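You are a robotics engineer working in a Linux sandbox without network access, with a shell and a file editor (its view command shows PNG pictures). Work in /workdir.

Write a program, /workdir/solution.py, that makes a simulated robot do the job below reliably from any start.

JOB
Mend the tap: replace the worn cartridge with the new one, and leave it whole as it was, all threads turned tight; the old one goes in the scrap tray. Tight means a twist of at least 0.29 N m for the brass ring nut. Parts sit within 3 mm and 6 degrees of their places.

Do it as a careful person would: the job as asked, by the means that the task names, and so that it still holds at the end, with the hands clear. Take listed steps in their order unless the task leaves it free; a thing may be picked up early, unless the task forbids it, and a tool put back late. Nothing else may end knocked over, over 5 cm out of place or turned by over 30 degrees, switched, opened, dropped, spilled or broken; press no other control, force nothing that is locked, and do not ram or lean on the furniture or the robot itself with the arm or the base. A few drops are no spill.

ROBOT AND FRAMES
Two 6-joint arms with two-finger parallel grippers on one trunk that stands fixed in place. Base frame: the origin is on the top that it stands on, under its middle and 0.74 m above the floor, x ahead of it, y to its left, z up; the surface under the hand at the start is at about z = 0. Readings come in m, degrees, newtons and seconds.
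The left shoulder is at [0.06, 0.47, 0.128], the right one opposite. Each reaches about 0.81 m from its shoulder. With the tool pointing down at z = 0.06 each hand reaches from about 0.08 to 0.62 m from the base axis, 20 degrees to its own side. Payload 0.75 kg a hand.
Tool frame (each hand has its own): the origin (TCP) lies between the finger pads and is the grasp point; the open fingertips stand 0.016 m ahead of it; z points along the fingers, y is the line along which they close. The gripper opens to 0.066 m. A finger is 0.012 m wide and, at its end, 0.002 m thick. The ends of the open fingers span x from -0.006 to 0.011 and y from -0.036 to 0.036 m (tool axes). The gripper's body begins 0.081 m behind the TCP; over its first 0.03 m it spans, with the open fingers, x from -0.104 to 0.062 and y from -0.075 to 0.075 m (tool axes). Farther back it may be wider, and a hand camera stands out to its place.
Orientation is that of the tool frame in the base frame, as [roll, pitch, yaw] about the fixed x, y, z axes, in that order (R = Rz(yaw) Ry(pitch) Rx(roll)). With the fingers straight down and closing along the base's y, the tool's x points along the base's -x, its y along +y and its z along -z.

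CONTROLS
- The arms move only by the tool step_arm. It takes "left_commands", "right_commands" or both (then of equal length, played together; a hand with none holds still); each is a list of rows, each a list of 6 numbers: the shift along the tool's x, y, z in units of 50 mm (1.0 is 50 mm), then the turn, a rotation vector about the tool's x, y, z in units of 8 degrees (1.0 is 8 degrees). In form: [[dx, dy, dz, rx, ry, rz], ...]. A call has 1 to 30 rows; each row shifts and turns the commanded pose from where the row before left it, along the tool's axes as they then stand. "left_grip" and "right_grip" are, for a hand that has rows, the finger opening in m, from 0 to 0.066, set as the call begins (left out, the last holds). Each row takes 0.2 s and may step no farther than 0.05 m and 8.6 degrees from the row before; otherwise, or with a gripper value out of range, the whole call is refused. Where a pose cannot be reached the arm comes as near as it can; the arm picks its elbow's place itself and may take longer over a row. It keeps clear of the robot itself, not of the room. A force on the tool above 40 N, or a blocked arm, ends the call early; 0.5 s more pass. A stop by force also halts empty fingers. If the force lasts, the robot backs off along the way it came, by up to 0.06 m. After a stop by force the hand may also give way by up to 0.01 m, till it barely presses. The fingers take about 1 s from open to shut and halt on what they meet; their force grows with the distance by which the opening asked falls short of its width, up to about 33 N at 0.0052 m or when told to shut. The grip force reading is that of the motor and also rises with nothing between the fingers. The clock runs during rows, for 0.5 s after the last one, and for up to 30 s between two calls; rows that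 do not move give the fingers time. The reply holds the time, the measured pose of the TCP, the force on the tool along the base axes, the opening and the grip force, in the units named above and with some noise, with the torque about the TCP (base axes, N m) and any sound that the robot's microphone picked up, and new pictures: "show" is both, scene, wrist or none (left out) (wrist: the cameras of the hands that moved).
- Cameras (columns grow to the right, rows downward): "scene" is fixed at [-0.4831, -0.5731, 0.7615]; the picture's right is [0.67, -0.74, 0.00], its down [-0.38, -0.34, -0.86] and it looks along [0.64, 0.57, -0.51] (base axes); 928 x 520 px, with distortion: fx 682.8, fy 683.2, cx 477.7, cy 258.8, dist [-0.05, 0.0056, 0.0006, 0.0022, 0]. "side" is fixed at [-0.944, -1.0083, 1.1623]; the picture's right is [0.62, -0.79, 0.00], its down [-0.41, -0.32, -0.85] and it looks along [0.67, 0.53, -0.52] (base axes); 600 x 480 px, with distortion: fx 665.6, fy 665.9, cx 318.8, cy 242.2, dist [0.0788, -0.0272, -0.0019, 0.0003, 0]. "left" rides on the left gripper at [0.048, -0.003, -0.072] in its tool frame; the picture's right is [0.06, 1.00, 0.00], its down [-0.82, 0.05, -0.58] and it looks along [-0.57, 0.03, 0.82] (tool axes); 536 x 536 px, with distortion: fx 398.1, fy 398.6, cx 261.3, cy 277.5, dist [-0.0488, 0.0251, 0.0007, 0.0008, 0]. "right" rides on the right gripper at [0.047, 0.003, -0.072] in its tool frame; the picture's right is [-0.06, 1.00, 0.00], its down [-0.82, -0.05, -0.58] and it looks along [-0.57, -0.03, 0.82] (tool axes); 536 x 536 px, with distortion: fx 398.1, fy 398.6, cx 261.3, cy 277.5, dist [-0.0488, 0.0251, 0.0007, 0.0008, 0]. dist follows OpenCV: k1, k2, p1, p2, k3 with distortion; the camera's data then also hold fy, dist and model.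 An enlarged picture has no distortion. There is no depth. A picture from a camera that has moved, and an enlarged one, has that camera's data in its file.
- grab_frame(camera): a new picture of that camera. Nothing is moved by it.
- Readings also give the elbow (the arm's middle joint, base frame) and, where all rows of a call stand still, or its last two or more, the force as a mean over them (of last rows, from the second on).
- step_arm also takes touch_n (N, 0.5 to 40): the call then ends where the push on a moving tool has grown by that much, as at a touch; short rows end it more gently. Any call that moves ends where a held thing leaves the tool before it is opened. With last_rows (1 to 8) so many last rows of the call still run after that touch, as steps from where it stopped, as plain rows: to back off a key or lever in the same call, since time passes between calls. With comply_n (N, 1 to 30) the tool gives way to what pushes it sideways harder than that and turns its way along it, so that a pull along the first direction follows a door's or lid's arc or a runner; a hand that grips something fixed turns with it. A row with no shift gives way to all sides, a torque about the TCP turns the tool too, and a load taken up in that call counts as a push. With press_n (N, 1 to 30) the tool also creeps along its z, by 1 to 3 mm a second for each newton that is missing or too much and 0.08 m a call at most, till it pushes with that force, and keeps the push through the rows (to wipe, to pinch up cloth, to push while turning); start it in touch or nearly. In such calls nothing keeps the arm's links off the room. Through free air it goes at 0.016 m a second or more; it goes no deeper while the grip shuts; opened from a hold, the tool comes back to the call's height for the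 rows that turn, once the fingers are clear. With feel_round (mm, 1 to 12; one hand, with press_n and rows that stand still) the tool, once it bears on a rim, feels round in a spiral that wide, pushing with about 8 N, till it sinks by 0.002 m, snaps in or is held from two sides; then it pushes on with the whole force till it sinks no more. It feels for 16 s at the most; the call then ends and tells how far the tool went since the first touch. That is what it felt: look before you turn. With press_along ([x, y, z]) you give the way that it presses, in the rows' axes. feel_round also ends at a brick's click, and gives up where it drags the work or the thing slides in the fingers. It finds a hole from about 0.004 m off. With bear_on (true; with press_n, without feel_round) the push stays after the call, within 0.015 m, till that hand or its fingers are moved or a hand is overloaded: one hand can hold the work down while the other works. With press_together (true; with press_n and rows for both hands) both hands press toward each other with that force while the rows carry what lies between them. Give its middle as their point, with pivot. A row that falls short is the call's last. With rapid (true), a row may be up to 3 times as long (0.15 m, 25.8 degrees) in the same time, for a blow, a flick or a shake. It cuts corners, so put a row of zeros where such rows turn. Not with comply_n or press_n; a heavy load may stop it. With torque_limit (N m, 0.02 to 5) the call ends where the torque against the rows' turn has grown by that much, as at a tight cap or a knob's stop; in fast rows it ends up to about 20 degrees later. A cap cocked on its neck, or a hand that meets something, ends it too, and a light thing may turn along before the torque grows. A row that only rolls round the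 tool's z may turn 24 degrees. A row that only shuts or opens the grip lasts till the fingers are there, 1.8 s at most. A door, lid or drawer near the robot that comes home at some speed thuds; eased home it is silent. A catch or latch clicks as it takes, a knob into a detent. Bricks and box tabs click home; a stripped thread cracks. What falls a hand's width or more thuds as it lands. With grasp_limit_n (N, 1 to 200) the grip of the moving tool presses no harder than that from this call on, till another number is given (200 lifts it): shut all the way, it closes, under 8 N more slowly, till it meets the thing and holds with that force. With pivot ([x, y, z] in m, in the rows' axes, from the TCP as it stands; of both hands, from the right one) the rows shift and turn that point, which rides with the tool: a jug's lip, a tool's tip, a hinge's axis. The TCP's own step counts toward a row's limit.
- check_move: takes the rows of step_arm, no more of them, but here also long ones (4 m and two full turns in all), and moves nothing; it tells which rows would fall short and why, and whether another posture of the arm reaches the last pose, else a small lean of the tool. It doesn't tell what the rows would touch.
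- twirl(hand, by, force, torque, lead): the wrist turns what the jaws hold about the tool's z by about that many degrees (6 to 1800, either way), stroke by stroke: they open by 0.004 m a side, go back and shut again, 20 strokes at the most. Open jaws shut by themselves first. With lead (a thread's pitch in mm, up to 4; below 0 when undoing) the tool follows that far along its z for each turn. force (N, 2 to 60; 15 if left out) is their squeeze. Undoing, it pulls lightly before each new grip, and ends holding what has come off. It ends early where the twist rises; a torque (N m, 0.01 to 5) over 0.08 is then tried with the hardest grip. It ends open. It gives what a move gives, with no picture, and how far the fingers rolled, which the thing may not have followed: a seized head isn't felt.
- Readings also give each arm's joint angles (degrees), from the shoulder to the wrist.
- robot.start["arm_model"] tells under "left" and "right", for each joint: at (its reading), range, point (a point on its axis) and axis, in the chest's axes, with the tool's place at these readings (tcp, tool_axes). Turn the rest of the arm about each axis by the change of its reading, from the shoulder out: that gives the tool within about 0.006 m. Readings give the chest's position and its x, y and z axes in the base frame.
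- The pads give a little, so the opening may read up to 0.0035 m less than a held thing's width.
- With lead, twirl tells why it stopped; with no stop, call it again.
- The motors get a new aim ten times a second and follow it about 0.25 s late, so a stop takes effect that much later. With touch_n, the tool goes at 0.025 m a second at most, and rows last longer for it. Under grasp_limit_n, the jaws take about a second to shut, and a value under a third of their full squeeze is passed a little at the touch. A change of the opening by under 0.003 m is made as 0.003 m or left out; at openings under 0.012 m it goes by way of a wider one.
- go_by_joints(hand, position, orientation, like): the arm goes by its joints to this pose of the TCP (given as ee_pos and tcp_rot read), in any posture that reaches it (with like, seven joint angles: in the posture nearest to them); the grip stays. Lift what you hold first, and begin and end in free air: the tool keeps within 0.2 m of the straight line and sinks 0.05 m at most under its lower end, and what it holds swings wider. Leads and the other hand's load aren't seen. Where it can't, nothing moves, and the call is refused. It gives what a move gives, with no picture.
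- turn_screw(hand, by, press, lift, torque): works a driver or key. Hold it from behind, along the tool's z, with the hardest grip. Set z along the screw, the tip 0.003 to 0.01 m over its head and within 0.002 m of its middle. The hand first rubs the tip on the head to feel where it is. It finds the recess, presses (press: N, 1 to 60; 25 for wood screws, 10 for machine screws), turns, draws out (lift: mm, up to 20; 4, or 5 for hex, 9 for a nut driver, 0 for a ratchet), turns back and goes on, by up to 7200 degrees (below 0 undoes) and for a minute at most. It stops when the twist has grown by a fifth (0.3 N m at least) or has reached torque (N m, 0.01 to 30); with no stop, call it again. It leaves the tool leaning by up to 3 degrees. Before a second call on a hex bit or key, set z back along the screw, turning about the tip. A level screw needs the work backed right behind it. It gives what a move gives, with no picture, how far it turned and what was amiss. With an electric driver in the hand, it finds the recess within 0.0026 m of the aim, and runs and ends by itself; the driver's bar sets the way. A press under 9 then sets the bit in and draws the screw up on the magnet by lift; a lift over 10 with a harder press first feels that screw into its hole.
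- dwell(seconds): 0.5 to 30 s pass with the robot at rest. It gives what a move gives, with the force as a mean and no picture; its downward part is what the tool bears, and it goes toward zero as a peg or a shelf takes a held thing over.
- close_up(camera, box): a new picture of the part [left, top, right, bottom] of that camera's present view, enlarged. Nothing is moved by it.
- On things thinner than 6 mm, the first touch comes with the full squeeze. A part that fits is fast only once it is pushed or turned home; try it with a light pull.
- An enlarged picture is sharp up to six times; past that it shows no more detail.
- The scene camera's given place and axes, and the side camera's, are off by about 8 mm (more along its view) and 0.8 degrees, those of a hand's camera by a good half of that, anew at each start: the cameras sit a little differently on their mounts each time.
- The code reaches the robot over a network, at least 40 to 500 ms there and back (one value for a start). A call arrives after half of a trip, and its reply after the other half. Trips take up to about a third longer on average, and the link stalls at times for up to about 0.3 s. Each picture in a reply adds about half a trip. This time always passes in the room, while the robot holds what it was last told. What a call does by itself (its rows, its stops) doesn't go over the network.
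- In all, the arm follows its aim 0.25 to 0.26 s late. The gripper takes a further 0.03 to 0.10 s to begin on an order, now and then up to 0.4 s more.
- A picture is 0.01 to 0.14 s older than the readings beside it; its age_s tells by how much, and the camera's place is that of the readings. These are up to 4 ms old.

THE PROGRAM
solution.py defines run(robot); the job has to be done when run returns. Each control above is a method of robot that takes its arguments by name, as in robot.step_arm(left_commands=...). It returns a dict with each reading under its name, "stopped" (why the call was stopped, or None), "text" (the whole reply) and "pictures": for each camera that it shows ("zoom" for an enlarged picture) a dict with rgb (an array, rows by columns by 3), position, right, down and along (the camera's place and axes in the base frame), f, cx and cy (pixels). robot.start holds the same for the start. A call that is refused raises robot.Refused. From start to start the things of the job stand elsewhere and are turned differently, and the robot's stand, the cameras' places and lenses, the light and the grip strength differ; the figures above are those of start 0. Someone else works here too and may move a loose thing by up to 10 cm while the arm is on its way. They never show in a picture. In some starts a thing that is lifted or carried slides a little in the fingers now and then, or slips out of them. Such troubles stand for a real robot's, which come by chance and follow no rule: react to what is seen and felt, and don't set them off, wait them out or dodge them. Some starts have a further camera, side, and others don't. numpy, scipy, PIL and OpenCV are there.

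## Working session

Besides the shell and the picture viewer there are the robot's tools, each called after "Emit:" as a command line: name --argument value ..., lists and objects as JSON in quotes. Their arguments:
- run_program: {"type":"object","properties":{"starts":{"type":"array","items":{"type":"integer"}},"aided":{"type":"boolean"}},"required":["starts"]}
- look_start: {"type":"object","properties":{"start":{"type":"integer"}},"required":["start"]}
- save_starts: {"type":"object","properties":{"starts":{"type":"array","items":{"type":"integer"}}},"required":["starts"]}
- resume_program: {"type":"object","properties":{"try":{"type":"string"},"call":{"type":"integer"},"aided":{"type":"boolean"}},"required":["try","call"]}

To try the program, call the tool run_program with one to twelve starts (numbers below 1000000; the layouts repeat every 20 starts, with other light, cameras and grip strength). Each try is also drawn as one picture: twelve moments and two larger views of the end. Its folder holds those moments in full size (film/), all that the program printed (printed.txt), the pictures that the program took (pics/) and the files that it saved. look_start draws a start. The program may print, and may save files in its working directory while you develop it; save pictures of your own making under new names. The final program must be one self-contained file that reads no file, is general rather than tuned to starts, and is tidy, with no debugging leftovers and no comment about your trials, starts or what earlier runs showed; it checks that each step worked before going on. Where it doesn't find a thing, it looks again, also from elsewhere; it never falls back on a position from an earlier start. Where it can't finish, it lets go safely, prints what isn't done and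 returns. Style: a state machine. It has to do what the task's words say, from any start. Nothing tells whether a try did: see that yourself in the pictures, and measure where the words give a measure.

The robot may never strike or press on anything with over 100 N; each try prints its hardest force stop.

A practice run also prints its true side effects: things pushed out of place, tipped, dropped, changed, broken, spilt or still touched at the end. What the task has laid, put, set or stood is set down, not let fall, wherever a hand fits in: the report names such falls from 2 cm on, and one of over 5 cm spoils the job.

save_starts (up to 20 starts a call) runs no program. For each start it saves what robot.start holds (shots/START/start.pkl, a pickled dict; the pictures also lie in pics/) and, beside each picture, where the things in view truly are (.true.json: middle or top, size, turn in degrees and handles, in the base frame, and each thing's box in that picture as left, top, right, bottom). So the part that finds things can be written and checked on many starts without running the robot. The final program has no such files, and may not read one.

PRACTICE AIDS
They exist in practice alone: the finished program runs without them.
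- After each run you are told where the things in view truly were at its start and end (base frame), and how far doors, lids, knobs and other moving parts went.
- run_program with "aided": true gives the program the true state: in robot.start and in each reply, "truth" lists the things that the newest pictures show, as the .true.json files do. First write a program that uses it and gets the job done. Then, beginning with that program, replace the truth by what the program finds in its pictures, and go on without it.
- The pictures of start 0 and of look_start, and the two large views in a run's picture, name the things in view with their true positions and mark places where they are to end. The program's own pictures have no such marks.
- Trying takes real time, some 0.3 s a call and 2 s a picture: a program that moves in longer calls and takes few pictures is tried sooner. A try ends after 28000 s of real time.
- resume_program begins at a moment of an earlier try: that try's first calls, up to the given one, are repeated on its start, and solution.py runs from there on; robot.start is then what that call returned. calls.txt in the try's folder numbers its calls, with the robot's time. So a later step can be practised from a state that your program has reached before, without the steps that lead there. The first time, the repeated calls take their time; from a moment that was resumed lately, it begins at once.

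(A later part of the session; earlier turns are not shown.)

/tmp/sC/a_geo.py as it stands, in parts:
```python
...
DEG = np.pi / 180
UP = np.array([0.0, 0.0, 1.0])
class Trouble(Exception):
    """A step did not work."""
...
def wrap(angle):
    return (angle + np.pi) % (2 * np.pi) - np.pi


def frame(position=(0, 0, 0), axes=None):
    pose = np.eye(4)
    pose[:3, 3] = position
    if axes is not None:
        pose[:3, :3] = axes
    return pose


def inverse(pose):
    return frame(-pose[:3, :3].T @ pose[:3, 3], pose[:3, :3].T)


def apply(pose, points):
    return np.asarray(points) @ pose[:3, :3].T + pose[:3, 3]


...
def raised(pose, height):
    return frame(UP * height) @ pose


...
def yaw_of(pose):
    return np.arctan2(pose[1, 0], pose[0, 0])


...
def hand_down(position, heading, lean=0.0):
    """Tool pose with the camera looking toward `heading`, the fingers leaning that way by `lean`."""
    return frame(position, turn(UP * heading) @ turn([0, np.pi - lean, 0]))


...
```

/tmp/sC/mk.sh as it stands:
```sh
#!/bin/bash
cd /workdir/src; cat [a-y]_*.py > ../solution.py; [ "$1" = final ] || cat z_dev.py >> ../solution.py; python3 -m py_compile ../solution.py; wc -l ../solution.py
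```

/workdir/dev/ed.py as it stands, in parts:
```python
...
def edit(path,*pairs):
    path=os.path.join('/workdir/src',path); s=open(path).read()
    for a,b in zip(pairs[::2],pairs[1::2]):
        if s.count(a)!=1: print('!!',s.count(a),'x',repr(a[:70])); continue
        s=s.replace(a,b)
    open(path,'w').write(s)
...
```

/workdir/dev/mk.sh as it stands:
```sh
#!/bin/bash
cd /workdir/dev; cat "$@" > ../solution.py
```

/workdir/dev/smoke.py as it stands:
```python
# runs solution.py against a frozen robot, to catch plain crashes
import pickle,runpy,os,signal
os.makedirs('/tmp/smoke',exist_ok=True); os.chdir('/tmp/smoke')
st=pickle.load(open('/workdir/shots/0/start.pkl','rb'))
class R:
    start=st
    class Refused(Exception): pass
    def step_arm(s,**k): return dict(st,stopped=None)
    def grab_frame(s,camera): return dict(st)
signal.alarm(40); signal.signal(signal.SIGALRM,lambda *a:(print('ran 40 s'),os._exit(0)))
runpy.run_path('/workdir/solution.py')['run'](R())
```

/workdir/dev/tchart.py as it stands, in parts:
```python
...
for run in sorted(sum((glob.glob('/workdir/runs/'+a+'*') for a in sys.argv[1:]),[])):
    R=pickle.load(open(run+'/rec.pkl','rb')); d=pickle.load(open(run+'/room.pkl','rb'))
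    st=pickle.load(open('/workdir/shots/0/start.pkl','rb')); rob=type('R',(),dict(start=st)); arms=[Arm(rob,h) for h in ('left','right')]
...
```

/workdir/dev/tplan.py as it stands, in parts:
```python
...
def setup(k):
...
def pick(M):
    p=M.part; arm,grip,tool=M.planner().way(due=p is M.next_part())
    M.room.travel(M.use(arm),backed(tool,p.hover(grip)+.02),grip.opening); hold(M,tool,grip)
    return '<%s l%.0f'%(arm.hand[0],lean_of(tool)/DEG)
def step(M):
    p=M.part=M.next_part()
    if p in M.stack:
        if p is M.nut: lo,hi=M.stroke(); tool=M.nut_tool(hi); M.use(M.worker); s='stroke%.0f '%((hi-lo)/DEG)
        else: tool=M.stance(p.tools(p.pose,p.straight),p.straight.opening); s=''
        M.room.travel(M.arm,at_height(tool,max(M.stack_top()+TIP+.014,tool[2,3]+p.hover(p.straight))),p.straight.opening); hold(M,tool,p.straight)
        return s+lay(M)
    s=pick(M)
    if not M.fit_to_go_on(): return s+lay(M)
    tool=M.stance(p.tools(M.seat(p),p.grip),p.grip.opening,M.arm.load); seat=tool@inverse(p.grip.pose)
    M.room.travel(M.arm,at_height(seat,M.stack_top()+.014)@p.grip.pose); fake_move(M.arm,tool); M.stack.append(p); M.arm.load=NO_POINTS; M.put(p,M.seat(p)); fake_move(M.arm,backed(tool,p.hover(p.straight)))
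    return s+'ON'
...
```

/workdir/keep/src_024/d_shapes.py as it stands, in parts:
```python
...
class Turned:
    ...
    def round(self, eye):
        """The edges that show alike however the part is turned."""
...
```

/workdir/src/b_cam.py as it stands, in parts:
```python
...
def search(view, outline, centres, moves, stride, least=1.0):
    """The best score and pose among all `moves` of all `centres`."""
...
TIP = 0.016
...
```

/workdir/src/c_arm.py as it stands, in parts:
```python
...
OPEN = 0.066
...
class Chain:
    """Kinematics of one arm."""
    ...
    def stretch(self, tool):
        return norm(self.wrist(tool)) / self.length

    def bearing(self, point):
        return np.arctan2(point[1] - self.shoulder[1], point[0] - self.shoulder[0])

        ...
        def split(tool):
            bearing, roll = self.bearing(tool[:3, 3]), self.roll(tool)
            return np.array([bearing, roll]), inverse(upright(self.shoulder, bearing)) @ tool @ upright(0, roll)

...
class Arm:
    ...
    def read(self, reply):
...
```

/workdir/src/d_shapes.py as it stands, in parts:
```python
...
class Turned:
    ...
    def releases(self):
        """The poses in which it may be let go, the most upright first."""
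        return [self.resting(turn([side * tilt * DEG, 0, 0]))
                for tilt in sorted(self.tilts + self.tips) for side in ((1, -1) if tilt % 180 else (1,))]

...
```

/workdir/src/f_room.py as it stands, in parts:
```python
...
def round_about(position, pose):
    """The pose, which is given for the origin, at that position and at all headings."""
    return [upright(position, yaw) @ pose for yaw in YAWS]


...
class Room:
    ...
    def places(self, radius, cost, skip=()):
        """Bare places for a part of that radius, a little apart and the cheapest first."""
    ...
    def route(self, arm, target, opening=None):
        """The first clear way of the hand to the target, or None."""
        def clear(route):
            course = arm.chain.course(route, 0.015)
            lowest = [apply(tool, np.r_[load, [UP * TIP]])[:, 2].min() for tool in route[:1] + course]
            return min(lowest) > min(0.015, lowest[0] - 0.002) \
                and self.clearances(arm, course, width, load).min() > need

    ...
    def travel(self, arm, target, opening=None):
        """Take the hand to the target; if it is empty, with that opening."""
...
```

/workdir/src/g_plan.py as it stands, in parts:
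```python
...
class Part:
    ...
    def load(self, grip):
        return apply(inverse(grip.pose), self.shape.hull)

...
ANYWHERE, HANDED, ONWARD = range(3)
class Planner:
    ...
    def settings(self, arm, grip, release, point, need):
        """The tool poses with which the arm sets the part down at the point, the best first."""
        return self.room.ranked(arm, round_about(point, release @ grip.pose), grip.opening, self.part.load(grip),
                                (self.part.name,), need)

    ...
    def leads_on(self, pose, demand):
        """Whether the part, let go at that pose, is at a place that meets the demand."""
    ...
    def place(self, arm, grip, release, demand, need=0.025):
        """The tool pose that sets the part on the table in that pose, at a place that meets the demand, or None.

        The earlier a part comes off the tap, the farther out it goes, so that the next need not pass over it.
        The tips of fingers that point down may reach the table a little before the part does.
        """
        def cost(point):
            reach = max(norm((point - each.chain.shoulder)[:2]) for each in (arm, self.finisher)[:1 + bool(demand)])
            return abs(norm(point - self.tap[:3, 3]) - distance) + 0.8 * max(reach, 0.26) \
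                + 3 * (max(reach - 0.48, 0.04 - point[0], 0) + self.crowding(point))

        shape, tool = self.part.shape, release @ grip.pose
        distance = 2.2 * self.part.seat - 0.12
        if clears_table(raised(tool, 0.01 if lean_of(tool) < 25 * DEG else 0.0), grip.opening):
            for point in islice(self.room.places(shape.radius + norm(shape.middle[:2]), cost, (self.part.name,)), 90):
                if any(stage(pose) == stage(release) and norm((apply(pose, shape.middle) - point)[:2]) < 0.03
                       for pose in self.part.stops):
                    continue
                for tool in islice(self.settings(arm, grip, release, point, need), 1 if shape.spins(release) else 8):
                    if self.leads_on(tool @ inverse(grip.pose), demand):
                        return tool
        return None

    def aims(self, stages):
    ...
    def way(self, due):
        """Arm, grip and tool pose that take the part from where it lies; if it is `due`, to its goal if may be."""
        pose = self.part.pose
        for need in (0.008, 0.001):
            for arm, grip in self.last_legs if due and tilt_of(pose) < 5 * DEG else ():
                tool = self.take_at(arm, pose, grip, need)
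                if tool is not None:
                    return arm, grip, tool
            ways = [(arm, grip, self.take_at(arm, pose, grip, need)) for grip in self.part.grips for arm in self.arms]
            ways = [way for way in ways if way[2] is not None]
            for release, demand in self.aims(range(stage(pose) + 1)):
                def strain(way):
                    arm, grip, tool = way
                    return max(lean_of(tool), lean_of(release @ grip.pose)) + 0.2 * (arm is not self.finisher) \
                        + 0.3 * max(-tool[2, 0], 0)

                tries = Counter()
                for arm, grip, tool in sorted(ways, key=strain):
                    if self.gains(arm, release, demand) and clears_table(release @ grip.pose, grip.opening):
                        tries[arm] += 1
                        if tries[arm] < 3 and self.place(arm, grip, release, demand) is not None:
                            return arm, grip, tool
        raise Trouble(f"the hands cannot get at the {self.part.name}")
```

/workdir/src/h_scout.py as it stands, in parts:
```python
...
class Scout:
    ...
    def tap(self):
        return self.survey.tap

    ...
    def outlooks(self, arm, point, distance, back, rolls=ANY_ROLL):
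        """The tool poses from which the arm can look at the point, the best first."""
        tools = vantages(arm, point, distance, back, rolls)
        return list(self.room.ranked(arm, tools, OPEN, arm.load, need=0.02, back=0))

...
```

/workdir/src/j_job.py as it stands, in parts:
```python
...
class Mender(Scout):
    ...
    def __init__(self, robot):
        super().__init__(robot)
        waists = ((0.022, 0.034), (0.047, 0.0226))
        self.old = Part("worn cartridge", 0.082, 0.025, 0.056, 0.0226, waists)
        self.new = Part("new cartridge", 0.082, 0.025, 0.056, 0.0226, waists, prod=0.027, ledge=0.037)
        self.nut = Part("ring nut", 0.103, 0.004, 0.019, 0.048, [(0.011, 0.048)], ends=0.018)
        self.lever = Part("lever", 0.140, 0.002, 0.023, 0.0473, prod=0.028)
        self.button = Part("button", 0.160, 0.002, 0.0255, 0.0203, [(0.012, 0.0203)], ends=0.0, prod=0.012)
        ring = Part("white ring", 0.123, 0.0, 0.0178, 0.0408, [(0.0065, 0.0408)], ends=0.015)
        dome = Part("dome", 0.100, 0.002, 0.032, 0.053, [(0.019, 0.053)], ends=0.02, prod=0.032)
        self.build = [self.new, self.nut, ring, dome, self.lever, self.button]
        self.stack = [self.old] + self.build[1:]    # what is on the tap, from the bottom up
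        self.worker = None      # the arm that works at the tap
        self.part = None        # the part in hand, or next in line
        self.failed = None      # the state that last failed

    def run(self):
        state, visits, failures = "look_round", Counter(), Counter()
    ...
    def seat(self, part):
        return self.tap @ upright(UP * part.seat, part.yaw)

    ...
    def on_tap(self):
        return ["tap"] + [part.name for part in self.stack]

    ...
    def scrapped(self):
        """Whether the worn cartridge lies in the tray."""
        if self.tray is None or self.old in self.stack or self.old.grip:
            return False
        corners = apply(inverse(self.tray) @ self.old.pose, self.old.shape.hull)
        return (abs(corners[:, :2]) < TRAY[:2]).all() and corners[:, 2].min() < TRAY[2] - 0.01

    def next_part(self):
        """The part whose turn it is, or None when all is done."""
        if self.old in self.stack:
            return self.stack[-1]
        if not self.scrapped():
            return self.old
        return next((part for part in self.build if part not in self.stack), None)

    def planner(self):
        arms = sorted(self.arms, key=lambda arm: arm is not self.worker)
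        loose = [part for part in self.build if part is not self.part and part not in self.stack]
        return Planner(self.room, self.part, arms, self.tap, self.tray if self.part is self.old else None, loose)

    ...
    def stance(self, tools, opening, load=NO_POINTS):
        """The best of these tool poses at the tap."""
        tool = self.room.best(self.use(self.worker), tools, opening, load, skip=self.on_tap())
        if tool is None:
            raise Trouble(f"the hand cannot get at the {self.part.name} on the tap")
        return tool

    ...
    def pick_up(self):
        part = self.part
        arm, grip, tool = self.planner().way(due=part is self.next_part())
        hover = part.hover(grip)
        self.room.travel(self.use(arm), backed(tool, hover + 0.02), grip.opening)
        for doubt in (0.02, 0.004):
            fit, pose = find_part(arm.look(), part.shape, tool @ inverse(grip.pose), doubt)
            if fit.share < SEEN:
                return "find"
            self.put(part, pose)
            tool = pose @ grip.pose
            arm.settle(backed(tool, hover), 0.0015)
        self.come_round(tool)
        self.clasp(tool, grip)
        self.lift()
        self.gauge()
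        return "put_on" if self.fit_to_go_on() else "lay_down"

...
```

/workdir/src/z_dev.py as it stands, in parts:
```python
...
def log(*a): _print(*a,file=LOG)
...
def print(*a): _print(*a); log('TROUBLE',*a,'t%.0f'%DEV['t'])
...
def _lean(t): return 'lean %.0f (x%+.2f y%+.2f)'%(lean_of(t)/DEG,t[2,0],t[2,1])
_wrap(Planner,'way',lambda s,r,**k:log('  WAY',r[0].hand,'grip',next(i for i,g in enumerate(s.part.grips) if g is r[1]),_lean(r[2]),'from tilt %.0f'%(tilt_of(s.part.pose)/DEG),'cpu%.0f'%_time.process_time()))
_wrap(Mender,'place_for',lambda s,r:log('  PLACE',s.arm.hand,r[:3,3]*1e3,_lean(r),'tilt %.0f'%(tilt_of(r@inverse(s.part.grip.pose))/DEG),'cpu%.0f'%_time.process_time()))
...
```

```bash
cd /workdir; cat > /tmp/t.py <<'E'
import sys,glob,pickle,json
for f in sorted(glob.glob('/workdir/src/[a-y]_*.py')): exec(open(f).read())
st=pickle.load(open('/workdir/shots/8/start.pkl','rb'))
for h in ('left','right'):
    c=Chain(st,h); print(h,c.shoulder,c.length,c.hand_length)
    for y in (-0.01,0,0.005,0.01,0.015):
        print('  y',y,[round(c.stretch(hand_down([0.226,y,z],0)),3) for z in (0.1855,0.2,0.2155,0.2355)])
for n in ('030','032','035','037','040','042','045','047','050','052','055','057','060','097'):
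    j=json.load(open(f'/workdir/runs/039_start208/pics/{n}_right.json'))
    print(n,j['position'],j['along'])
E
python3 /tmp/t.py; for f in runs/0[23]*_start*8/log.txt; do echo $f $(grep "  sight" $f | tail -1 | cut -c1-80); done
```

```text
left [0.060194   0.46988799 0.128     ] 0.6059204057945733 0.19972596225829034
  y -0.01 [0.939, 0.95, 0.963, 0.979]
  y 0 [0.925, 0.937, 0.949, 0.966]
  y 0.005 [0.919, 0.93, 0.942, 0.959]
  y 0.01 [0.912, 0.923, 0.936, 0.953]
  y 0.015 [0.905, 0.916, 0.929, 0.946]
right [ 0.060006   -0.47011199  0.128     ] 0.6059144712161219 0.19972916662320503
  y -0.01 [0.912, 0.923, 0.936, 0.953]
  y 0 [0.926, 0.937, 0.95, 0.967]
  y 0.005 [0.933, 0.944, 0.956, 0.973]
  y 0.01 [0.94, 0.951, 0.963, 0.98]
  y 0.015 [0.947, 0.958, 0.97, 0.986]
030 [0.1641, -0.1396, 0.3692] [0.2727, 0.6556, -0.7042]
032 [0.1851, -0.1021, 0.3818] [0.2288, 0.5363, -0.8125]
035 [0.1379, -0.0289, 0.3351] [0.5733, 0.1147, -0.8113]
037 [0.1772, -0.1253, 0.3201] [0.2201, 0.505, -0.8346]
040 [0.2712, -0.0763, 0.3344] [-0.3148, 0.4723, -0.8234]
042 [0.1497, -0.2093, 0.3577] [0.2232, 0.5121, -0.8294]
045 [0.1167, -0.2992, 0.2853] [0.2259, 0.5174, -0.8253]
047 [0.1966, -0.0762, 0.3158] [0.2275, 0.5126, -0.8279]
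050 [0.2778, -0.0406, 0.3091] [-0.525, 0.1368, -0.84]
052 [0.2491, -0.0453, 0.3012] [-0.3015, 0.4599, -0.8353]
055 [0.1776, -0.0114, 0.2981] [0.5642, 0.1015, -0.8193]
057 [0.1628, 0.007, 0.3089] [0.4771, -0.2749, -0.8348]
060 [0.2054, -0.0459, 0.2963] [0.2197, 0.5072, -0.8334]
097 [0.2406, -0.0636, 0.3308] [-0.3415, 0.5174, -0.7846]
runs/021_start8/log.txt sight left (0, 0.14, 0.03) 0.4 [225.9 2.3] 0.5
runs/023_start8/log.txt sight left (0, 0.14, 0.03) 0.9 [224.7 0.8] 0.3
runs/024_start28/log.txt sight right (0, 0.14, 0.03) 0.3 [223. -2.7] 0.4
runs/025_start8/log.txt
runs/026_start8/log.txt sight left (0, 0.14, 0.03) 0.7 [224.3 1. ] 0.2
runs/028_start18/log.txt sight right (0, 0.14, 0.03) 0.1 [221.5 45.7] -0.3
runs/030_start38/log.txt sight right (0, 0.14, 0.03) 0.7 [221. 47.] -0.2
runs/032_start48/log.txt sight left (0, 0.14, 0.03) 0.9 [224.7 2.8] 0.3
runs/033_start58/log.txt sight right (0, 0.14, 0.03) 0.4 [220.3 47.1] -0.2
runs/034_start18/log.txt sight right (0, 0.14, 0.03) 0.8 [221. 46.7] -0.3
runs/035_start68/log.txt sight left (0, 0.14, 0.03) 1.1 [223.9 2.2] 0.3
runs/037_start78/log.txt sight right (0, 0.14, 0.03) 0.6 [220.9 47.4] -0.2
runs/038_start88/log.txt sight left (0, 0.14, 0.03) 0.6 [224.5 2. ] 0.4
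```

```bash
cd /workdir; cat > dev/tmargin.py <<'E'
import sys; ks=list(map(int,sys.argv[1:]))
exec(open('/workdir/dev/tplan.py').read().split("if __name__")[0])
_truth=truth
def prod_ok(M,part):
    M.part=part; prod=hand_down(UP*(part.seat+part.ledge+TIP),0)@frame([-0.0034,0,0])
    tool=M.stance(round_about(M.tap[:3,3],prod),part.prod)
    M.room.travel(M.arm,raised(tool,part.bite+part.shape.height-part.ledge+0.012),part.prod)
def top_ok(M,part):
    arm,point=M.worker,apply(M.seat(part),UP*0.02)
    rolls=[wrap(yaw_of(M.tap)+side-arm.chain.bearing(point))/DEG for side in (np.pi,2.4,-2.4)]
    if not any(M.room.route(arm,t,OPEN) for t in M.outlooks(arm,point,0.1,0,rolls)[:4]): raise Trouble('top view '+part.name)
for k in ks:
  for dx,dy in ((0.01,0.01),(0.01,-0.01),(-0.01,0.01),(-0.01,-0.01)):
   for w in ((0,1) if k==8 else (0,)):
    def truth(k):
        T=_truth(k)
        for t in T.values():
            for key in ('centre','top'):
                if key in t: t[key]=[t[key][0]+dx,t[key][1]+dy,0]
        return T
    M=setup(k); M.worker=M.arm=M.arms[w]; out=[]
    try:
        while M.next_part() and len(out)<24:
            p=M.next_part(); out.append(p.name[:4]+':'+step(M))
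            if out[-1].endswith('ON'):
                if p.prod: prod_ok(M,p)
                top_ok(M,p)
        r='ok %d'%len(out) if not M.next_part() else 'LOOP '+' '.join(out[-4:])
    except Trouble as e: r='TROUBLE %s after %s'%(e,out[-1:])
    if not r.startswith('ok 1') or k==8: print(k,dx,dy,w,r,flush=True)
E
echo before; python3 dev/tmargin.py 8
PYTHONPATH=/workdir/dev python3 - <<'E'
from ed import *
edit('j_job.py','''tools, opening, load, skip=self.on_tap())
        if tool is None:
            raise Trouble(f"the hand cannot get''','''tools, opening, load, skip=self.on_tap(), back=0.025)
        if tool is None:
            raise Trouble(f"the hand cannot get''')
E
echo after; python3 dev/tmargin.py 8
```

```text
before
8 0.01 0.01 0 ok 13
8 0.01 0.01 1 TROUBLE the hand cannot get at the button on the tap after []
8 0.01 -0.01 0 TROUBLE the hand cannot get at the button on the tap after []
8 0.01 -0.01 1 ok 13
8 -0.01 0.01 0 ok 13
8 -0.01 0.01 1 TROUBLE the hand cannot get at the button on the tap after []
8 -0.01 -0.01 0 TROUBLE the hand cannot get at the button on the tap after []
8 -0.01 -0.01 1 ok 13
after
8 0.01 0.01 0 ok 13
8 0.01 0.01 1 ok 13
8 0.01 -0.01 0 ok 13
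8 0.01 -0.01 1 ok 13
8 -0.01 0.01 0 ok 13
8 -0.01 0.01 1 ok 13
8 -0.01 -0.01 0 ok 13
8 -0.01 -0.01 1 ok 13
```

```bash
cd /workdir; (python3 dev/tmargin.py 0 1 2 3 4 5 6 7 9 > /tmp/m1.txt 2>&1 &  python3 dev/tmargin.py 10 11 12 13 14 15 16 17 18 19 > /tmp/m2.txt 2>&1; wait); cat /tmp/m1.txt /tmp/m2.txt | cut -c1-200; echo done
```

```text
10 -0.01 0.01 0 TROUBLE the hands cannot get at the worn cartridge after ['worn:>l[27. 72.] t0 l0']
done
```

```bash
cd /workdir; cat > dev/thand.py <<'E'
import sys; runs=sys.argv[1:]
exec(open('/workdir/dev/tplan.py').read().split("if __name__")[0])
for run in runs:
    d=glob.glob('/workdir/runs/'+run)[0]; k=int(d.split('start')[1])%20
    M=setup(k); M.room.free=pickle.load(open(d+'/room.pkl','rb'))['free']; out=[]
    try:
        while M.next_part() is not M.old: p=M.next_part(); out.append(p.name[:4]+':'+step(M))
        p=M.part=M.old; M.stack.remove(p); M.room.solids.pop(p.name); P=M.planner(); n=0
        cells=[c for c in M.room.places(p.shape.radius,lambda c:abs(c[1]),(p.name,)) if abs(c[1])<0.15]
        for c in cells:
            t=next(P.settings(M.worker,p.straight,P.releases[0],c,0.025),None)
            n+=t is not None and P.leads_on(t@inverse(p.straight.pose),HANDED)
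        print(run,k,'handover places',n,' '.join(x.replace(' t0 l0','').replace('stroke220 ','') for x in out),flush=True)
    except Trouble as e: print(run,e)
E
R="035_start70 038_start90 036_start76 036_start65 037_start80 038_start89 037_start82 037_start83 038_start88 037_start78 036_start74 037_start77 037_start79 036_start75"; python3 dev/thand.py $R
```

```text
035_start70 10 handover places 5 butt:>l[ 4. 29.] leve:>l[23.  0.] dome:>l[-3. 28.] whit:>l[20. 64.] ring:>l[27. 69.]
038_start90 10 handover places 5 butt:>l[ 4. 30.] leve:>l[23.  0.] dome:>l[11. 29.] whit:>l[-4. 27.] ring:>l[33. 65.]
036_start76 16 handover places 4 butt:>l[13. 30.] leve:>l[-3. 32.] dome:>l[ 5. 28.] whit:>l[19. -1.] ring:>l[31. 60.]
036_start65 5 handover places 33 butt:>l[24. 38.] leve:>l[11. 27.] dome:>l[24. 28.] whit:>l[18.  3.] ring:>l[39. 14.]
037_start80 0 handover places 34 butt:>l[30. 38.] leve:>l[17. 34.] dome:>l[12. 27.] whit:>l[ 6. 21.] ring:>l[23.  3.]
038_start89 9 handover places 20 butt:>l[24. 38.] leve:>l[12. 27.] dome:>l[24. 28.] whit:>l[ 4. 14.] ring:>l[17.  3.]
037_start82 2 handover places 2 butt:>l[17. 26.] leve:>l[13. 19.] dome:>l[22. 18.] whit:>l[25. 26.] ring:>l[ 3. 15.]
037_start83 3 handover places 7 butt:>l[17. 26.] leve:>l[13. 19.] dome:>l[22. 18.] whit:>l[30. 20.] ring:>l[ 3. 15.]
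038_start88 8 handover places 2 butt:>l[14. 22.] leve:>l[10. 14.] dome:>l[19. 16.] whit:>l[36. 10.] ring:>l[ 5. 20.]
037_start78 18 handover places 4 butt:>l[19. 28.] leve:>l[10. 23.] dome:>l[21. 18.] whit:>l[30. 18.] ring:>l[ 4. 18.]
036_start74 14 handover places 20 butt:>l[25. 33.] leve:>l[13. 29.] dome:>l[22. 24.] whit:>l[ 7. 23.] ring:>l[ 1. 16.]
037_start77 17 handover places 8 butt:>l[22. 31.] leve:>l[15. 23.] dome:>l[28. 24.] whit:>l[36. 25.] ring:>l[ 9. 16.]
037_start79 19 handover places 39 butt:>l[22. 31.] leve:>l[15. 23.] dome:>l[28. 24.] whit:>l[36. 25.] ring:>l[ 9. 16.]
036_start75 15 handover places 11 butt:>l[22. 31.] leve:>l[15. 23.] dome:>l[28. 24.] whit:>l[ 9. 16.] ring:>l[15. -1.]
```

```bash
cd /workdir; PYTHONPATH=/workdir/dev python3 - <<'E'
from ed import *
edit('g_plan.py','''        """Arm, grip and tool pose that take the part from where it lies; if it is `due`, to its goal if may be."""
''','''        """Arm, grip and tool pose that take the part onward, or None; if it is `due`, to its goal if may be."""
''','''        raise Trouble(f"the hands cannot get at the {self.part.name}")
''','''        return None
''')
edit('j_job.py','''        self.failed = None      # the state that last failed
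''','''        self.failed = None      # the state that last failed
        self.crowded = False    # whether the worn cartridge has to wait until the other parts are off the table
''','''        if not self.scrapped():
            return self.old
        return next((part for part in self.build if part not in self.stack), None)
''','''        scrap, build = [self.old] * (not self.scrapped()), [part for part in self.build if part not in self.stack]
        return next(iter(build + scrap if self.crowded else scrap + build), None)
''','''        loose = [part for part in self.build if part is not self.part and part not in self.stack]
''','''        loose = [part for part in (self.old, *self.build) if part is not self.part and part not in self.stack]
''','''        arm, grip, tool = self.planner().way(due=part is self.next_part())
''','''        way = self.planner().way(due=part is self.next_part())
        if way is None and part is self.old and not self.crowded:
            self.crowded = True
            return "plan"
        if way is None:
            raise Trouble(f"the hands cannot get at the {part.name}")
        arm, grip, tool = way
''')
edit('z_dev.py',"lambda s,r,**k:log('  WAY'","lambda s,r,**k:log('  NO WAY') if r is None else log('  WAY'")
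s=open('/workdir/dev/tplan.py').read()
s=s.replace('''    p=M.part; arm,grip,tool=M.planner().way(due=p is M.next_part())
''','''    p=M.part; way=M.planner().way(due=p is M.next_part())
    if way is None:
        if p is M.old and not M.crowded: M.crowded=True; return None
        raise Trouble('cannot get at '+p.name)
    arm,grip,tool=way
''').replace('''    s=pick(M)
''','''    s=pick(M)
    if s is None: return 'DEFER'
''').replace('''    p=M.part=M.next_part()
''','''    last=M.part; p=M.part=M.next_part()
    if p is not last: p.stops.clear()
''')
open('/workdir/dev/tplan.py','w').write(s)
E
sed -i "s/if not r.startswith('ok 1') or k==8: print(k,dx,dy,w,r,flush=True)/if not r.startswith('ok 1') or k==8 or M.crowded: print(k,dx,dy,w,r,' '.join(out[5:]) if M.crowded else '',flush=True)/" dev/tmargin.py; python3 dev/tmargin.py 10 16 2 | cut -c1-330; src/mk.sh; python3 dev/smoke.py; grep -n "def scrapped" -A8 src/j_job.py
```

```text
10 -0.01 0.01 0 ok 15 worn:>l[27. 72.] t0 l0 worn:DEFER new :<l l0ON ring:<l l0ON whit:<l l0ON dome:<l l0ON leve:<l l0ON butt:<l l0ON worn:<l l0>l[18. -0.] t0 l0 worn:<r l0>r[ 11. -18.] t0 l0
2463 ../solution.py
68:    def scrapped(self):
69-        """Whether the worn cartridge lies in the tray."""
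70-        if self.tray is None or self.old in self.stack or self.old.grip:
71-            return False
72-        corners = apply(inverse(self.tray) @ self.old.pose, self.old.shape.hull)
73-        return (abs(corners[:, :2]) < TRAY[:2]).all() and corners[:, 2].min() < TRAY[2] - 0.01
74-
75-    def next_part(self):
76-        """The part whose turn it is, or None when all is done."""
```

```bash
cd /workdir; python3 - <<'E'
import glob,re,pickle,numpy as np
L=[];T=[];S=[];N=[];H={};P={}
for d in sorted(glob.glob('runs/0[34]*_start*')):
    try: s=open(d+'/log.txt').read()
    except Exception: continue
    R=pickle.load(open(d+'/rec.pkl','rb')); lf=None
    for r in R:
        for t in r['truth'] or []:
            if 'leaflet' in t['name'] and 'centre' in t and lf is None: lf=t
    m=re.search(r'find_leaflet \(array\(\[\s*([-\d.]+)\s*,\s*([-\d.]+)\s*\]\), (-?\d+), np.float64\(([\d.]+)',s)
    if m and lf: L.append((np.hypot(float(m[1])-1e3*lf['centre'][0],float(m[2])-1e3*lf['centre'][1]),abs(int(m[3])-lf['yaw']),float(m[4]),d[5:]))
    T+=[float(x) for x in re.findall(r'find_tray \(np.float64\(([\d.]+)',s)]
    sg=re.findall(r'  sight (\w+) \(.*?\) (\S+)',s); S.append((sum(x=='inf' for _,x in sg),d[5:]))
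    N.append(s.count('find_mount None'))
    st=None
    for l in s.splitlines():
        if l.startswith('=='): st=' '.join(l.split(' t')[0].split()[1:]) if 'tighten' not in l and 'take' not in l else ' '.join(l.split()[1:-2])
        m=re.search(r'(held|part)#\d+ ([\d.]+)',l)
        if m: (H if m[1]=='held' else P).setdefault(st,[]).append(float(m[2]))
print(len(L),'leaflet worst err',[(round(a),b,c,d) for a,b,c,d in sorted(L)[-3:]],'lowest score',sorted(x[2] for x in L)[:4])
print('tray scores',sorted(T)[:8],'inf sights',sorted(S)[-4:],'mount None',sorted(N)[-4:])
for name,D in (('held',H),('part',P)):
    for k,v in D.items():
        if np.percentile(v,10)<0.55: print(name,k,len(v),np.percentile(v,[0,3,10,50]).round(2))
E
```

```text
64 leaflet worst err [(17, 1.0, 0.49, '031_start40'), (17, 1.0, 0.5, '034_start60'), (18, 0.0, 0.43, '035_start69')] lowest score [0.35, 0.37, 0.37, 0.38]
tray scores [0.5, 0.67, 0.88, 0.9, 0.91, 0.94, 0.96, 0.97] inf sights [(2, '033_start56'), (2, '035_start70'), (2, '036_start76'), (2, '038_start90')] mount None [1, 1, 1, 1]
held lay_down new cartridge 36 [0.17 0.23 0.35 0.65]
part take_off button 134 [0.13 0.16 0.18 0.45]
part inspect button 62 [0.39 0.46 0.47 0.57]
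```

Emit:
run_program --starts '[228,248,230,236,222,223,227]' --aided true

```text
start 228: the program ran to its end; ended at 1218 s after 790 calls; force stops 0; side effects: none; picture: runs/041_start228/film.png
truly, at the start (base frame, m): new cartridge middle [0.263, 0.129, 0.038], turned 179.0 degrees; chrome dome middle [0.22, 0.0, 0.12], turned -90.0 degrees; tap lever middle [0.183, 0.0, 0.157], turned -90.0 degrees; red index button middle [0.22, 0.0, 0.168], turned -90.0 degrees; scrap tray top [0.344, -0.109, 0.004], turned -138.0 degrees; scrap tray middle [0.344, -0.109, 0.015], turned -138.0 degrees; tap leaflet middle [0.512, 0.257, 0.133], turned -73.0 degrees
truly, at the end (base frame, m): new cartridge middle [0.22, -0.001, 0.12], turned 131.0 degrees; chrome dome middle [0.22, 0.0, 0.12], turned -93.0 degrees; tap lever middle [0.183, 0.0, 0.157], turned -90.0 degrees; red index button middle [0.22, 0.0, 0.168], turned -91.0 degrees; worn cartridge middle [0.341, -0.114, 0.042], turned -120.0 degrees; scrap tray top [0.344, -0.109, 0.004], turned -138.0 degrees; tap leaflet middle [0.512, 0.257, 0.133], turned -73.0 degrees
The ring nut is tight at 0.56 N m.
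The tap is mended and the worn cartridge is in the scrap tray.

start 248: the program ran to its end; ended at 1294 s after 817 calls; force stops 0; side effects: none; picture: runs/041_start248/film.png
truly, at the start (base frame, m): new cartridge middle [0.263, 0.129, 0.038], turned 179.0 degrees; chrome dome middle [0.22, 0.0, 0.12], turned -90.0 degrees; tap lever middle [0.183, 0.0, 0.157], turned -90.0 degrees; red index button middle [0.22, 0.0, 0.168], turned -90.0 degrees; scrap tray top [0.344, -0.109, 0.004], turned -138.0 degrees; scrap tray middle [0.344, -0.109, 0.015], turned -138.0 degrees; tap leaflet middle [0.512, 0.257, 0.133], turned -73.0 degrees
truly, at the end (base frame, m): new cartridge middle [0.22, 0.0, 0.12], turned 167.0 degrees; chrome dome middle [0.22, 0.0, 0.12], turned -88.0 degrees; tap lever middle [0.183, 0.0, 0.157], turned -90.0 degrees; red index button middle [0.22, 0.0, 0.168], turned -93.0 degrees; worn cartridge middle [0.342, -0.106, 0.042], turned -147.0 degrees; scrap tray top [0.344, -0.109, 0.004], turned -138.0 degrees; tap leaflet middle [0.512, 0.257, 0.133], turned -73.0 degrees
The ring nut is tight at 0.52 N m.
The tap is mended and the worn cartridge is in the scrap tray.

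start 230: the program ran to its end; ended at 1337 s after 819 calls; force stops 0; side effects: none; picture: runs/041_start230/film.png
truly, at the start (base frame, m): new cartridge middle [0.101, -0.023, 0.038], turned 1.0 degrees; chrome dome middle [0.07, 0.15, 0.12], turned -90.0 degrees; tap lever middle [0.033, 0.15, 0.157], turned -90.0 degrees; red index button middle [0.07, 0.15, 0.168], turned -90.0 degrees; scrap tray top [0.119, -0.186, 0.004], turned -54.0 degrees; tap leaflet middle [0.29, 0.335, 0.133], turned -101.0 degrees
truly, at the end (base frame, m): new cartridge middle [0.07, 0.15, 0.12], turned -37.0 degrees; chrome dome middle [0.07, 0.15, 0.12], turned -89.0 degrees; tap lever middle [0.033, 0.15, 0.157], turned -90.0 degrees; red index button middle [0.07, 0.15, 0.168], turned -93.0 degrees; worn cartridge middle [0.114, -0.189, 0.042], turned 16.0 degrees; scrap tray top [0.119, -0.186, 0.004], turned -54.0 degrees; tap leaflet middle [0.29, 0.335, 0.133], turned -101.0 degrees
The ring nut is tight at 0.52 N m.
The tap is mended and the worn cartridge is in the scrap tray.

start 236: the program ran to its end; ended at 1134 s after 682 calls; force stops 0; side effects: none; picture: runs/041_start236/film.png
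truly, at the start (base frame, m): new cartridge middle [0.088, 0.007, 0.038], turned 142.0 degrees; chrome dome middle [0.07, 0.15, 0.12], turned -90.0 degrees; tap lever middle [0.033, 0.15, 0.157], turned -90.0 degrees; red index button middle [0.07, 0.15, 0.168], turned -90.0 degrees; scrap tray top [0.12, -0.144, 0.004], turned -83.0 degrees; tap leaflet middle [0.311, 0.277, 0.133], turned -80.0 degrees
truly, at the end (base frame, m): new cartridge middle [0.07, 0.15, 0.12], turned 53.0 degrees; chrome dome middle [0.07, 0.15, 0.12], turned -90.0 degrees; tap lever middle [0.033, 0.15, 0.157], turned -90.0 degrees; red index button middle [0.07, 0.15, 0.168], turned -89.0 degrees; worn cartridge middle [0.119, -0.146, 0.042], turned -89.0 degrees; scrap tray top [0.12, -0.144, 0.004], turned -83.0 degrees; tap leaflet middle [0.311, 0.277, 0.133], turned -80.0 degrees
The ring nut is tight at 0.51 N m.
The tap is mended and the worn cartridge is in the scrap tray.

start 222: the program ran to its end; ended at 1418 s after 913 calls; force stops 0; side effects: none; picture: runs/041_start222/film.png
truly, at the start (base frame, m): new cartridge middle [0.397, -0.054, 0.038], turned -160.0 degrees; chrome dome middle [0.27, 0.05, 0.12], turned -90.0 degrees; tap lever middle [0.233, 0.05, 0.157], turned -90.0 degrees; red index button middle [0.27, 0.05, 0.168], turned -90.0 degrees; scrap tray top [0.163, -0.151, 0.004], turned -65.0 degrees; scrap tray middle [0.163, -0.151, 0.015], turned -65.0 degrees; tap leaflet middle [0.449, 0.35, 0.133], turned -98.0 degrees
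truly, at the end (base frame, m): chrome dome middle [0.27, 0.05, 0.12], turned -94.0 degrees; tap lever middle [0.233, 0.05, 0.157], turned -90.0 degrees; red index button middle [0.27, 0.05, 0.168], turned -91.0 degrees; worn cartridge middle [0.165, -0.151, 0.042], turned -138.0 degrees; scrap tray top [0.163, -0.151, 0.004], turned -65.0 degrees; tap leaflet middle [0.449, 0.35, 0.133], turned -98.0 degrees
put_on: the left arm was stopped: stopped in row 13 (left hand): the held thing left the tool; the commanded pose is now the measured one
The ring nut is tight at 0.49 N m.
The tap is mended and the worn cartridge is in the scrap tray.

start 223: the program ran to its end; ended at 1327 s after 832 calls; force stops 0; side effects: none; picture: runs/041_start223/film.png
truly, at the start (base frame, m): new cartridge middle [0.271, -0.081, 0.038], turned 117.0 degrees; chrome dome middle [0.27, 0.05, 0.12], turned -90.0 degrees; tap lever middle [0.233, 0.05, 0.157], turned -90.0 degrees; red index button middle [0.27, 0.05, 0.168], turned -90.0 degrees; scrap tray top [0.141, -0.13, 0.004], turned -79.0 degrees; scrap tray middle [0.141, -0.13, 0.015], turned -79.0 degrees; tap leaflet middle [0.502, 0.395, 0.133], turned -89.0 degrees
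truly, at the end (base frame, m): new cartridge middle [0.27, 0.05, 0.12], turned 71.0 degrees; chrome dome middle [0.27, 0.05, 0.12], turned -90.0 degrees; tap lever middle [0.233, 0.05, 0.157], turned -90.0 degrees; red index button middle [0.27, 0.05, 0.168], turned -91.0 degrees; worn cartridge middle [0.138, -0.131, 0.042], turned 30.0 degrees; scrap tray top [0.141, -0.13, 0.004], turned -79.0 degrees; tap leaflet middle [0.502, 0.395, 0.133], turned -89.0 degrees
The ring nut is tight at 0.54 N m.
The tap is mended and the worn cartridge is in the scrap tray.

start 227: the program ran to its end; ended at 2560 s after 1282 calls; force stops 0; side effects: none; picture: runs/041_start227/film.png
truly, at the start (base frame, m): new cartridge middle [0.264, -0.049, 0.038], turned 7.0 degrees; chrome dome middle [0.27, 0.15, 0.12], turned -90.0 degrees; tap lever middle [0.233, 0.15, 0.157], turned -90.0 degrees; red index button middle [0.27, 0.15, 0.168], turned -90.0 degrees; scrap tray top [0.118, -0.162, 0.004], turned -105.0 degrees; scrap tray middle [0.118, -0.162, 0.015], turned -105.0 degrees; tap leaflet middle [0.55, 0.36, 0.133], turned -74.0 degrees
truly, at the end (base frame, m): new cartridge middle [0.27, 0.15, 0.12], turned 34.0 degrees; white limit ring middle [0.27, 0.151, 0.128], turned -90.0 degrees; brass ring nut middle [0.27, 0.15, 0.113], turned -1.0 degrees; chrome dome middle [0.27, 0.15, 0.12], turned -27.0 degrees; tap lever middle [0.233, 0.151, 0.157], turned -92.0 degrees; red index button middle [0.27, 0.15, 0.168], turned -92.0 degrees; worn cartridge middle [0.118, -0.162, 0.042], turned -105.0 degrees; scrap tray top [0.118, -0.162, 0.004], turned -105.0 degrees; tap leaflet middle [0.55, 0.36, 0.133], turned -74.0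 degrees
lay_down: the left arm was stopped: stopped in row 5 (left hand): the held thing left the tool; the commanded pose is now the measured one
The ring nut is tight at 0.56 N m.
pick_up: the right hand does not get to its place
The tap is mended and the worn cartridge is in the scrap tray.
```

```bash
cd /workdir; ls; ls runs | tail -10; cat src/mk.sh; wc -l src/*.py solution.py
```

```text
__pycache__
dev
keep
pics
runs
shots
solution.py
src
start0
039_start214
039_start218
040_start208
041_start222
041_start223
041_start227
041_start228
041_start230
041_start236
041_start248
#!/bin/bash
cd /workdir/src; cat [a-y]_*.py > ../solution.py; [ "$1" = final ] || cat z_dev.py >> ../solution.py; python3 -m py_compile ../solution.py; wc -l ../solution.py
   157 src/a_geo.py
   323 src/b_cam.py
   286 src/c_arm.py
   319 src/d_shapes.py
    73 src/e_survey.py
   215 src/f_room.py
   207 src/g_plan.py
   203 src/h_scout.py
   569 src/j_job.py
   111 src/z_dev.py
  2463 solution.py
  4926 total
```

```bash
cd /workdir; cp -r src keep/src_041; src/mk.sh final; python3 dev/smoke.py; awk 'length>120' solution.py | wc -l; grep -n -i -E "debug|truth|trial|open\(|pickle|imwrite|start [0-9]" solution.py | head; python3 dev/verdict.py 41 | cut -c1-200 | head -40
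```

```text
2352 ../solution.py
0
422:            def misses(trial):
423:                return ((view.project(apply(prior @ nudge(trial), edges.points)) - seen) * normals).sum(1)
041_start222 z 4 82 103 123 100 140 160 | twist 0.51-0.02(4) | inspect 0.67 0.59 0.86 0.61 0.61 | put n1 r0 r1 w1 d1 l1 b1 | Fmax 30 home 1
041_start223 z 4 82 103 123 100 140 160 | twist 0.56-0.02(4) | inspect 0.77 0.61 0.83 0.67 0.83 | put n1 r1 w1 d1 l1! b1 | Fmax 29 home 2
041_start227 z 4 82 103 123 100 140 160 | twist 0.56-0.00(12) | inspect 0.71 0.52 0.89 0.65 0.84 | put n1 r1 w1 d1 l1 b1 | Fmax 31 home 1
041_start228 z 4 82 103 123 100 140 160 | twist 0.57-0.01(4) | inspect 0.73 0.57 0.90 0.65 0.59 | put n1 r1 w1 d1 l1 b1 | Fmax 30 home 1
041_start230 z 4 82 103 123 100 140 160 | twist 0.58-0.06(6) | inspect 0.78 0.60 0.84 0.79 0.56 | put n1 r1 w2 d1! l1! b1 | Fmax 34 home 3
041_start236 z 4 82 103 123 100 140 160 | twist 0.54-0.03(11) | inspect 0.71 0.67 0.86 0.75 0.85 | put n1 r1 w1 d1 l1 b1 | Fmax 30 home 1
041_start248 z 4 82 103 123 100 140 160 | twist 0.54-0.02(7) | inspect 0.76 0.61 0.86 0.81 0.83 | put n1 r1 w1 d1 l1 b1 | Fmax 28 home 1
```

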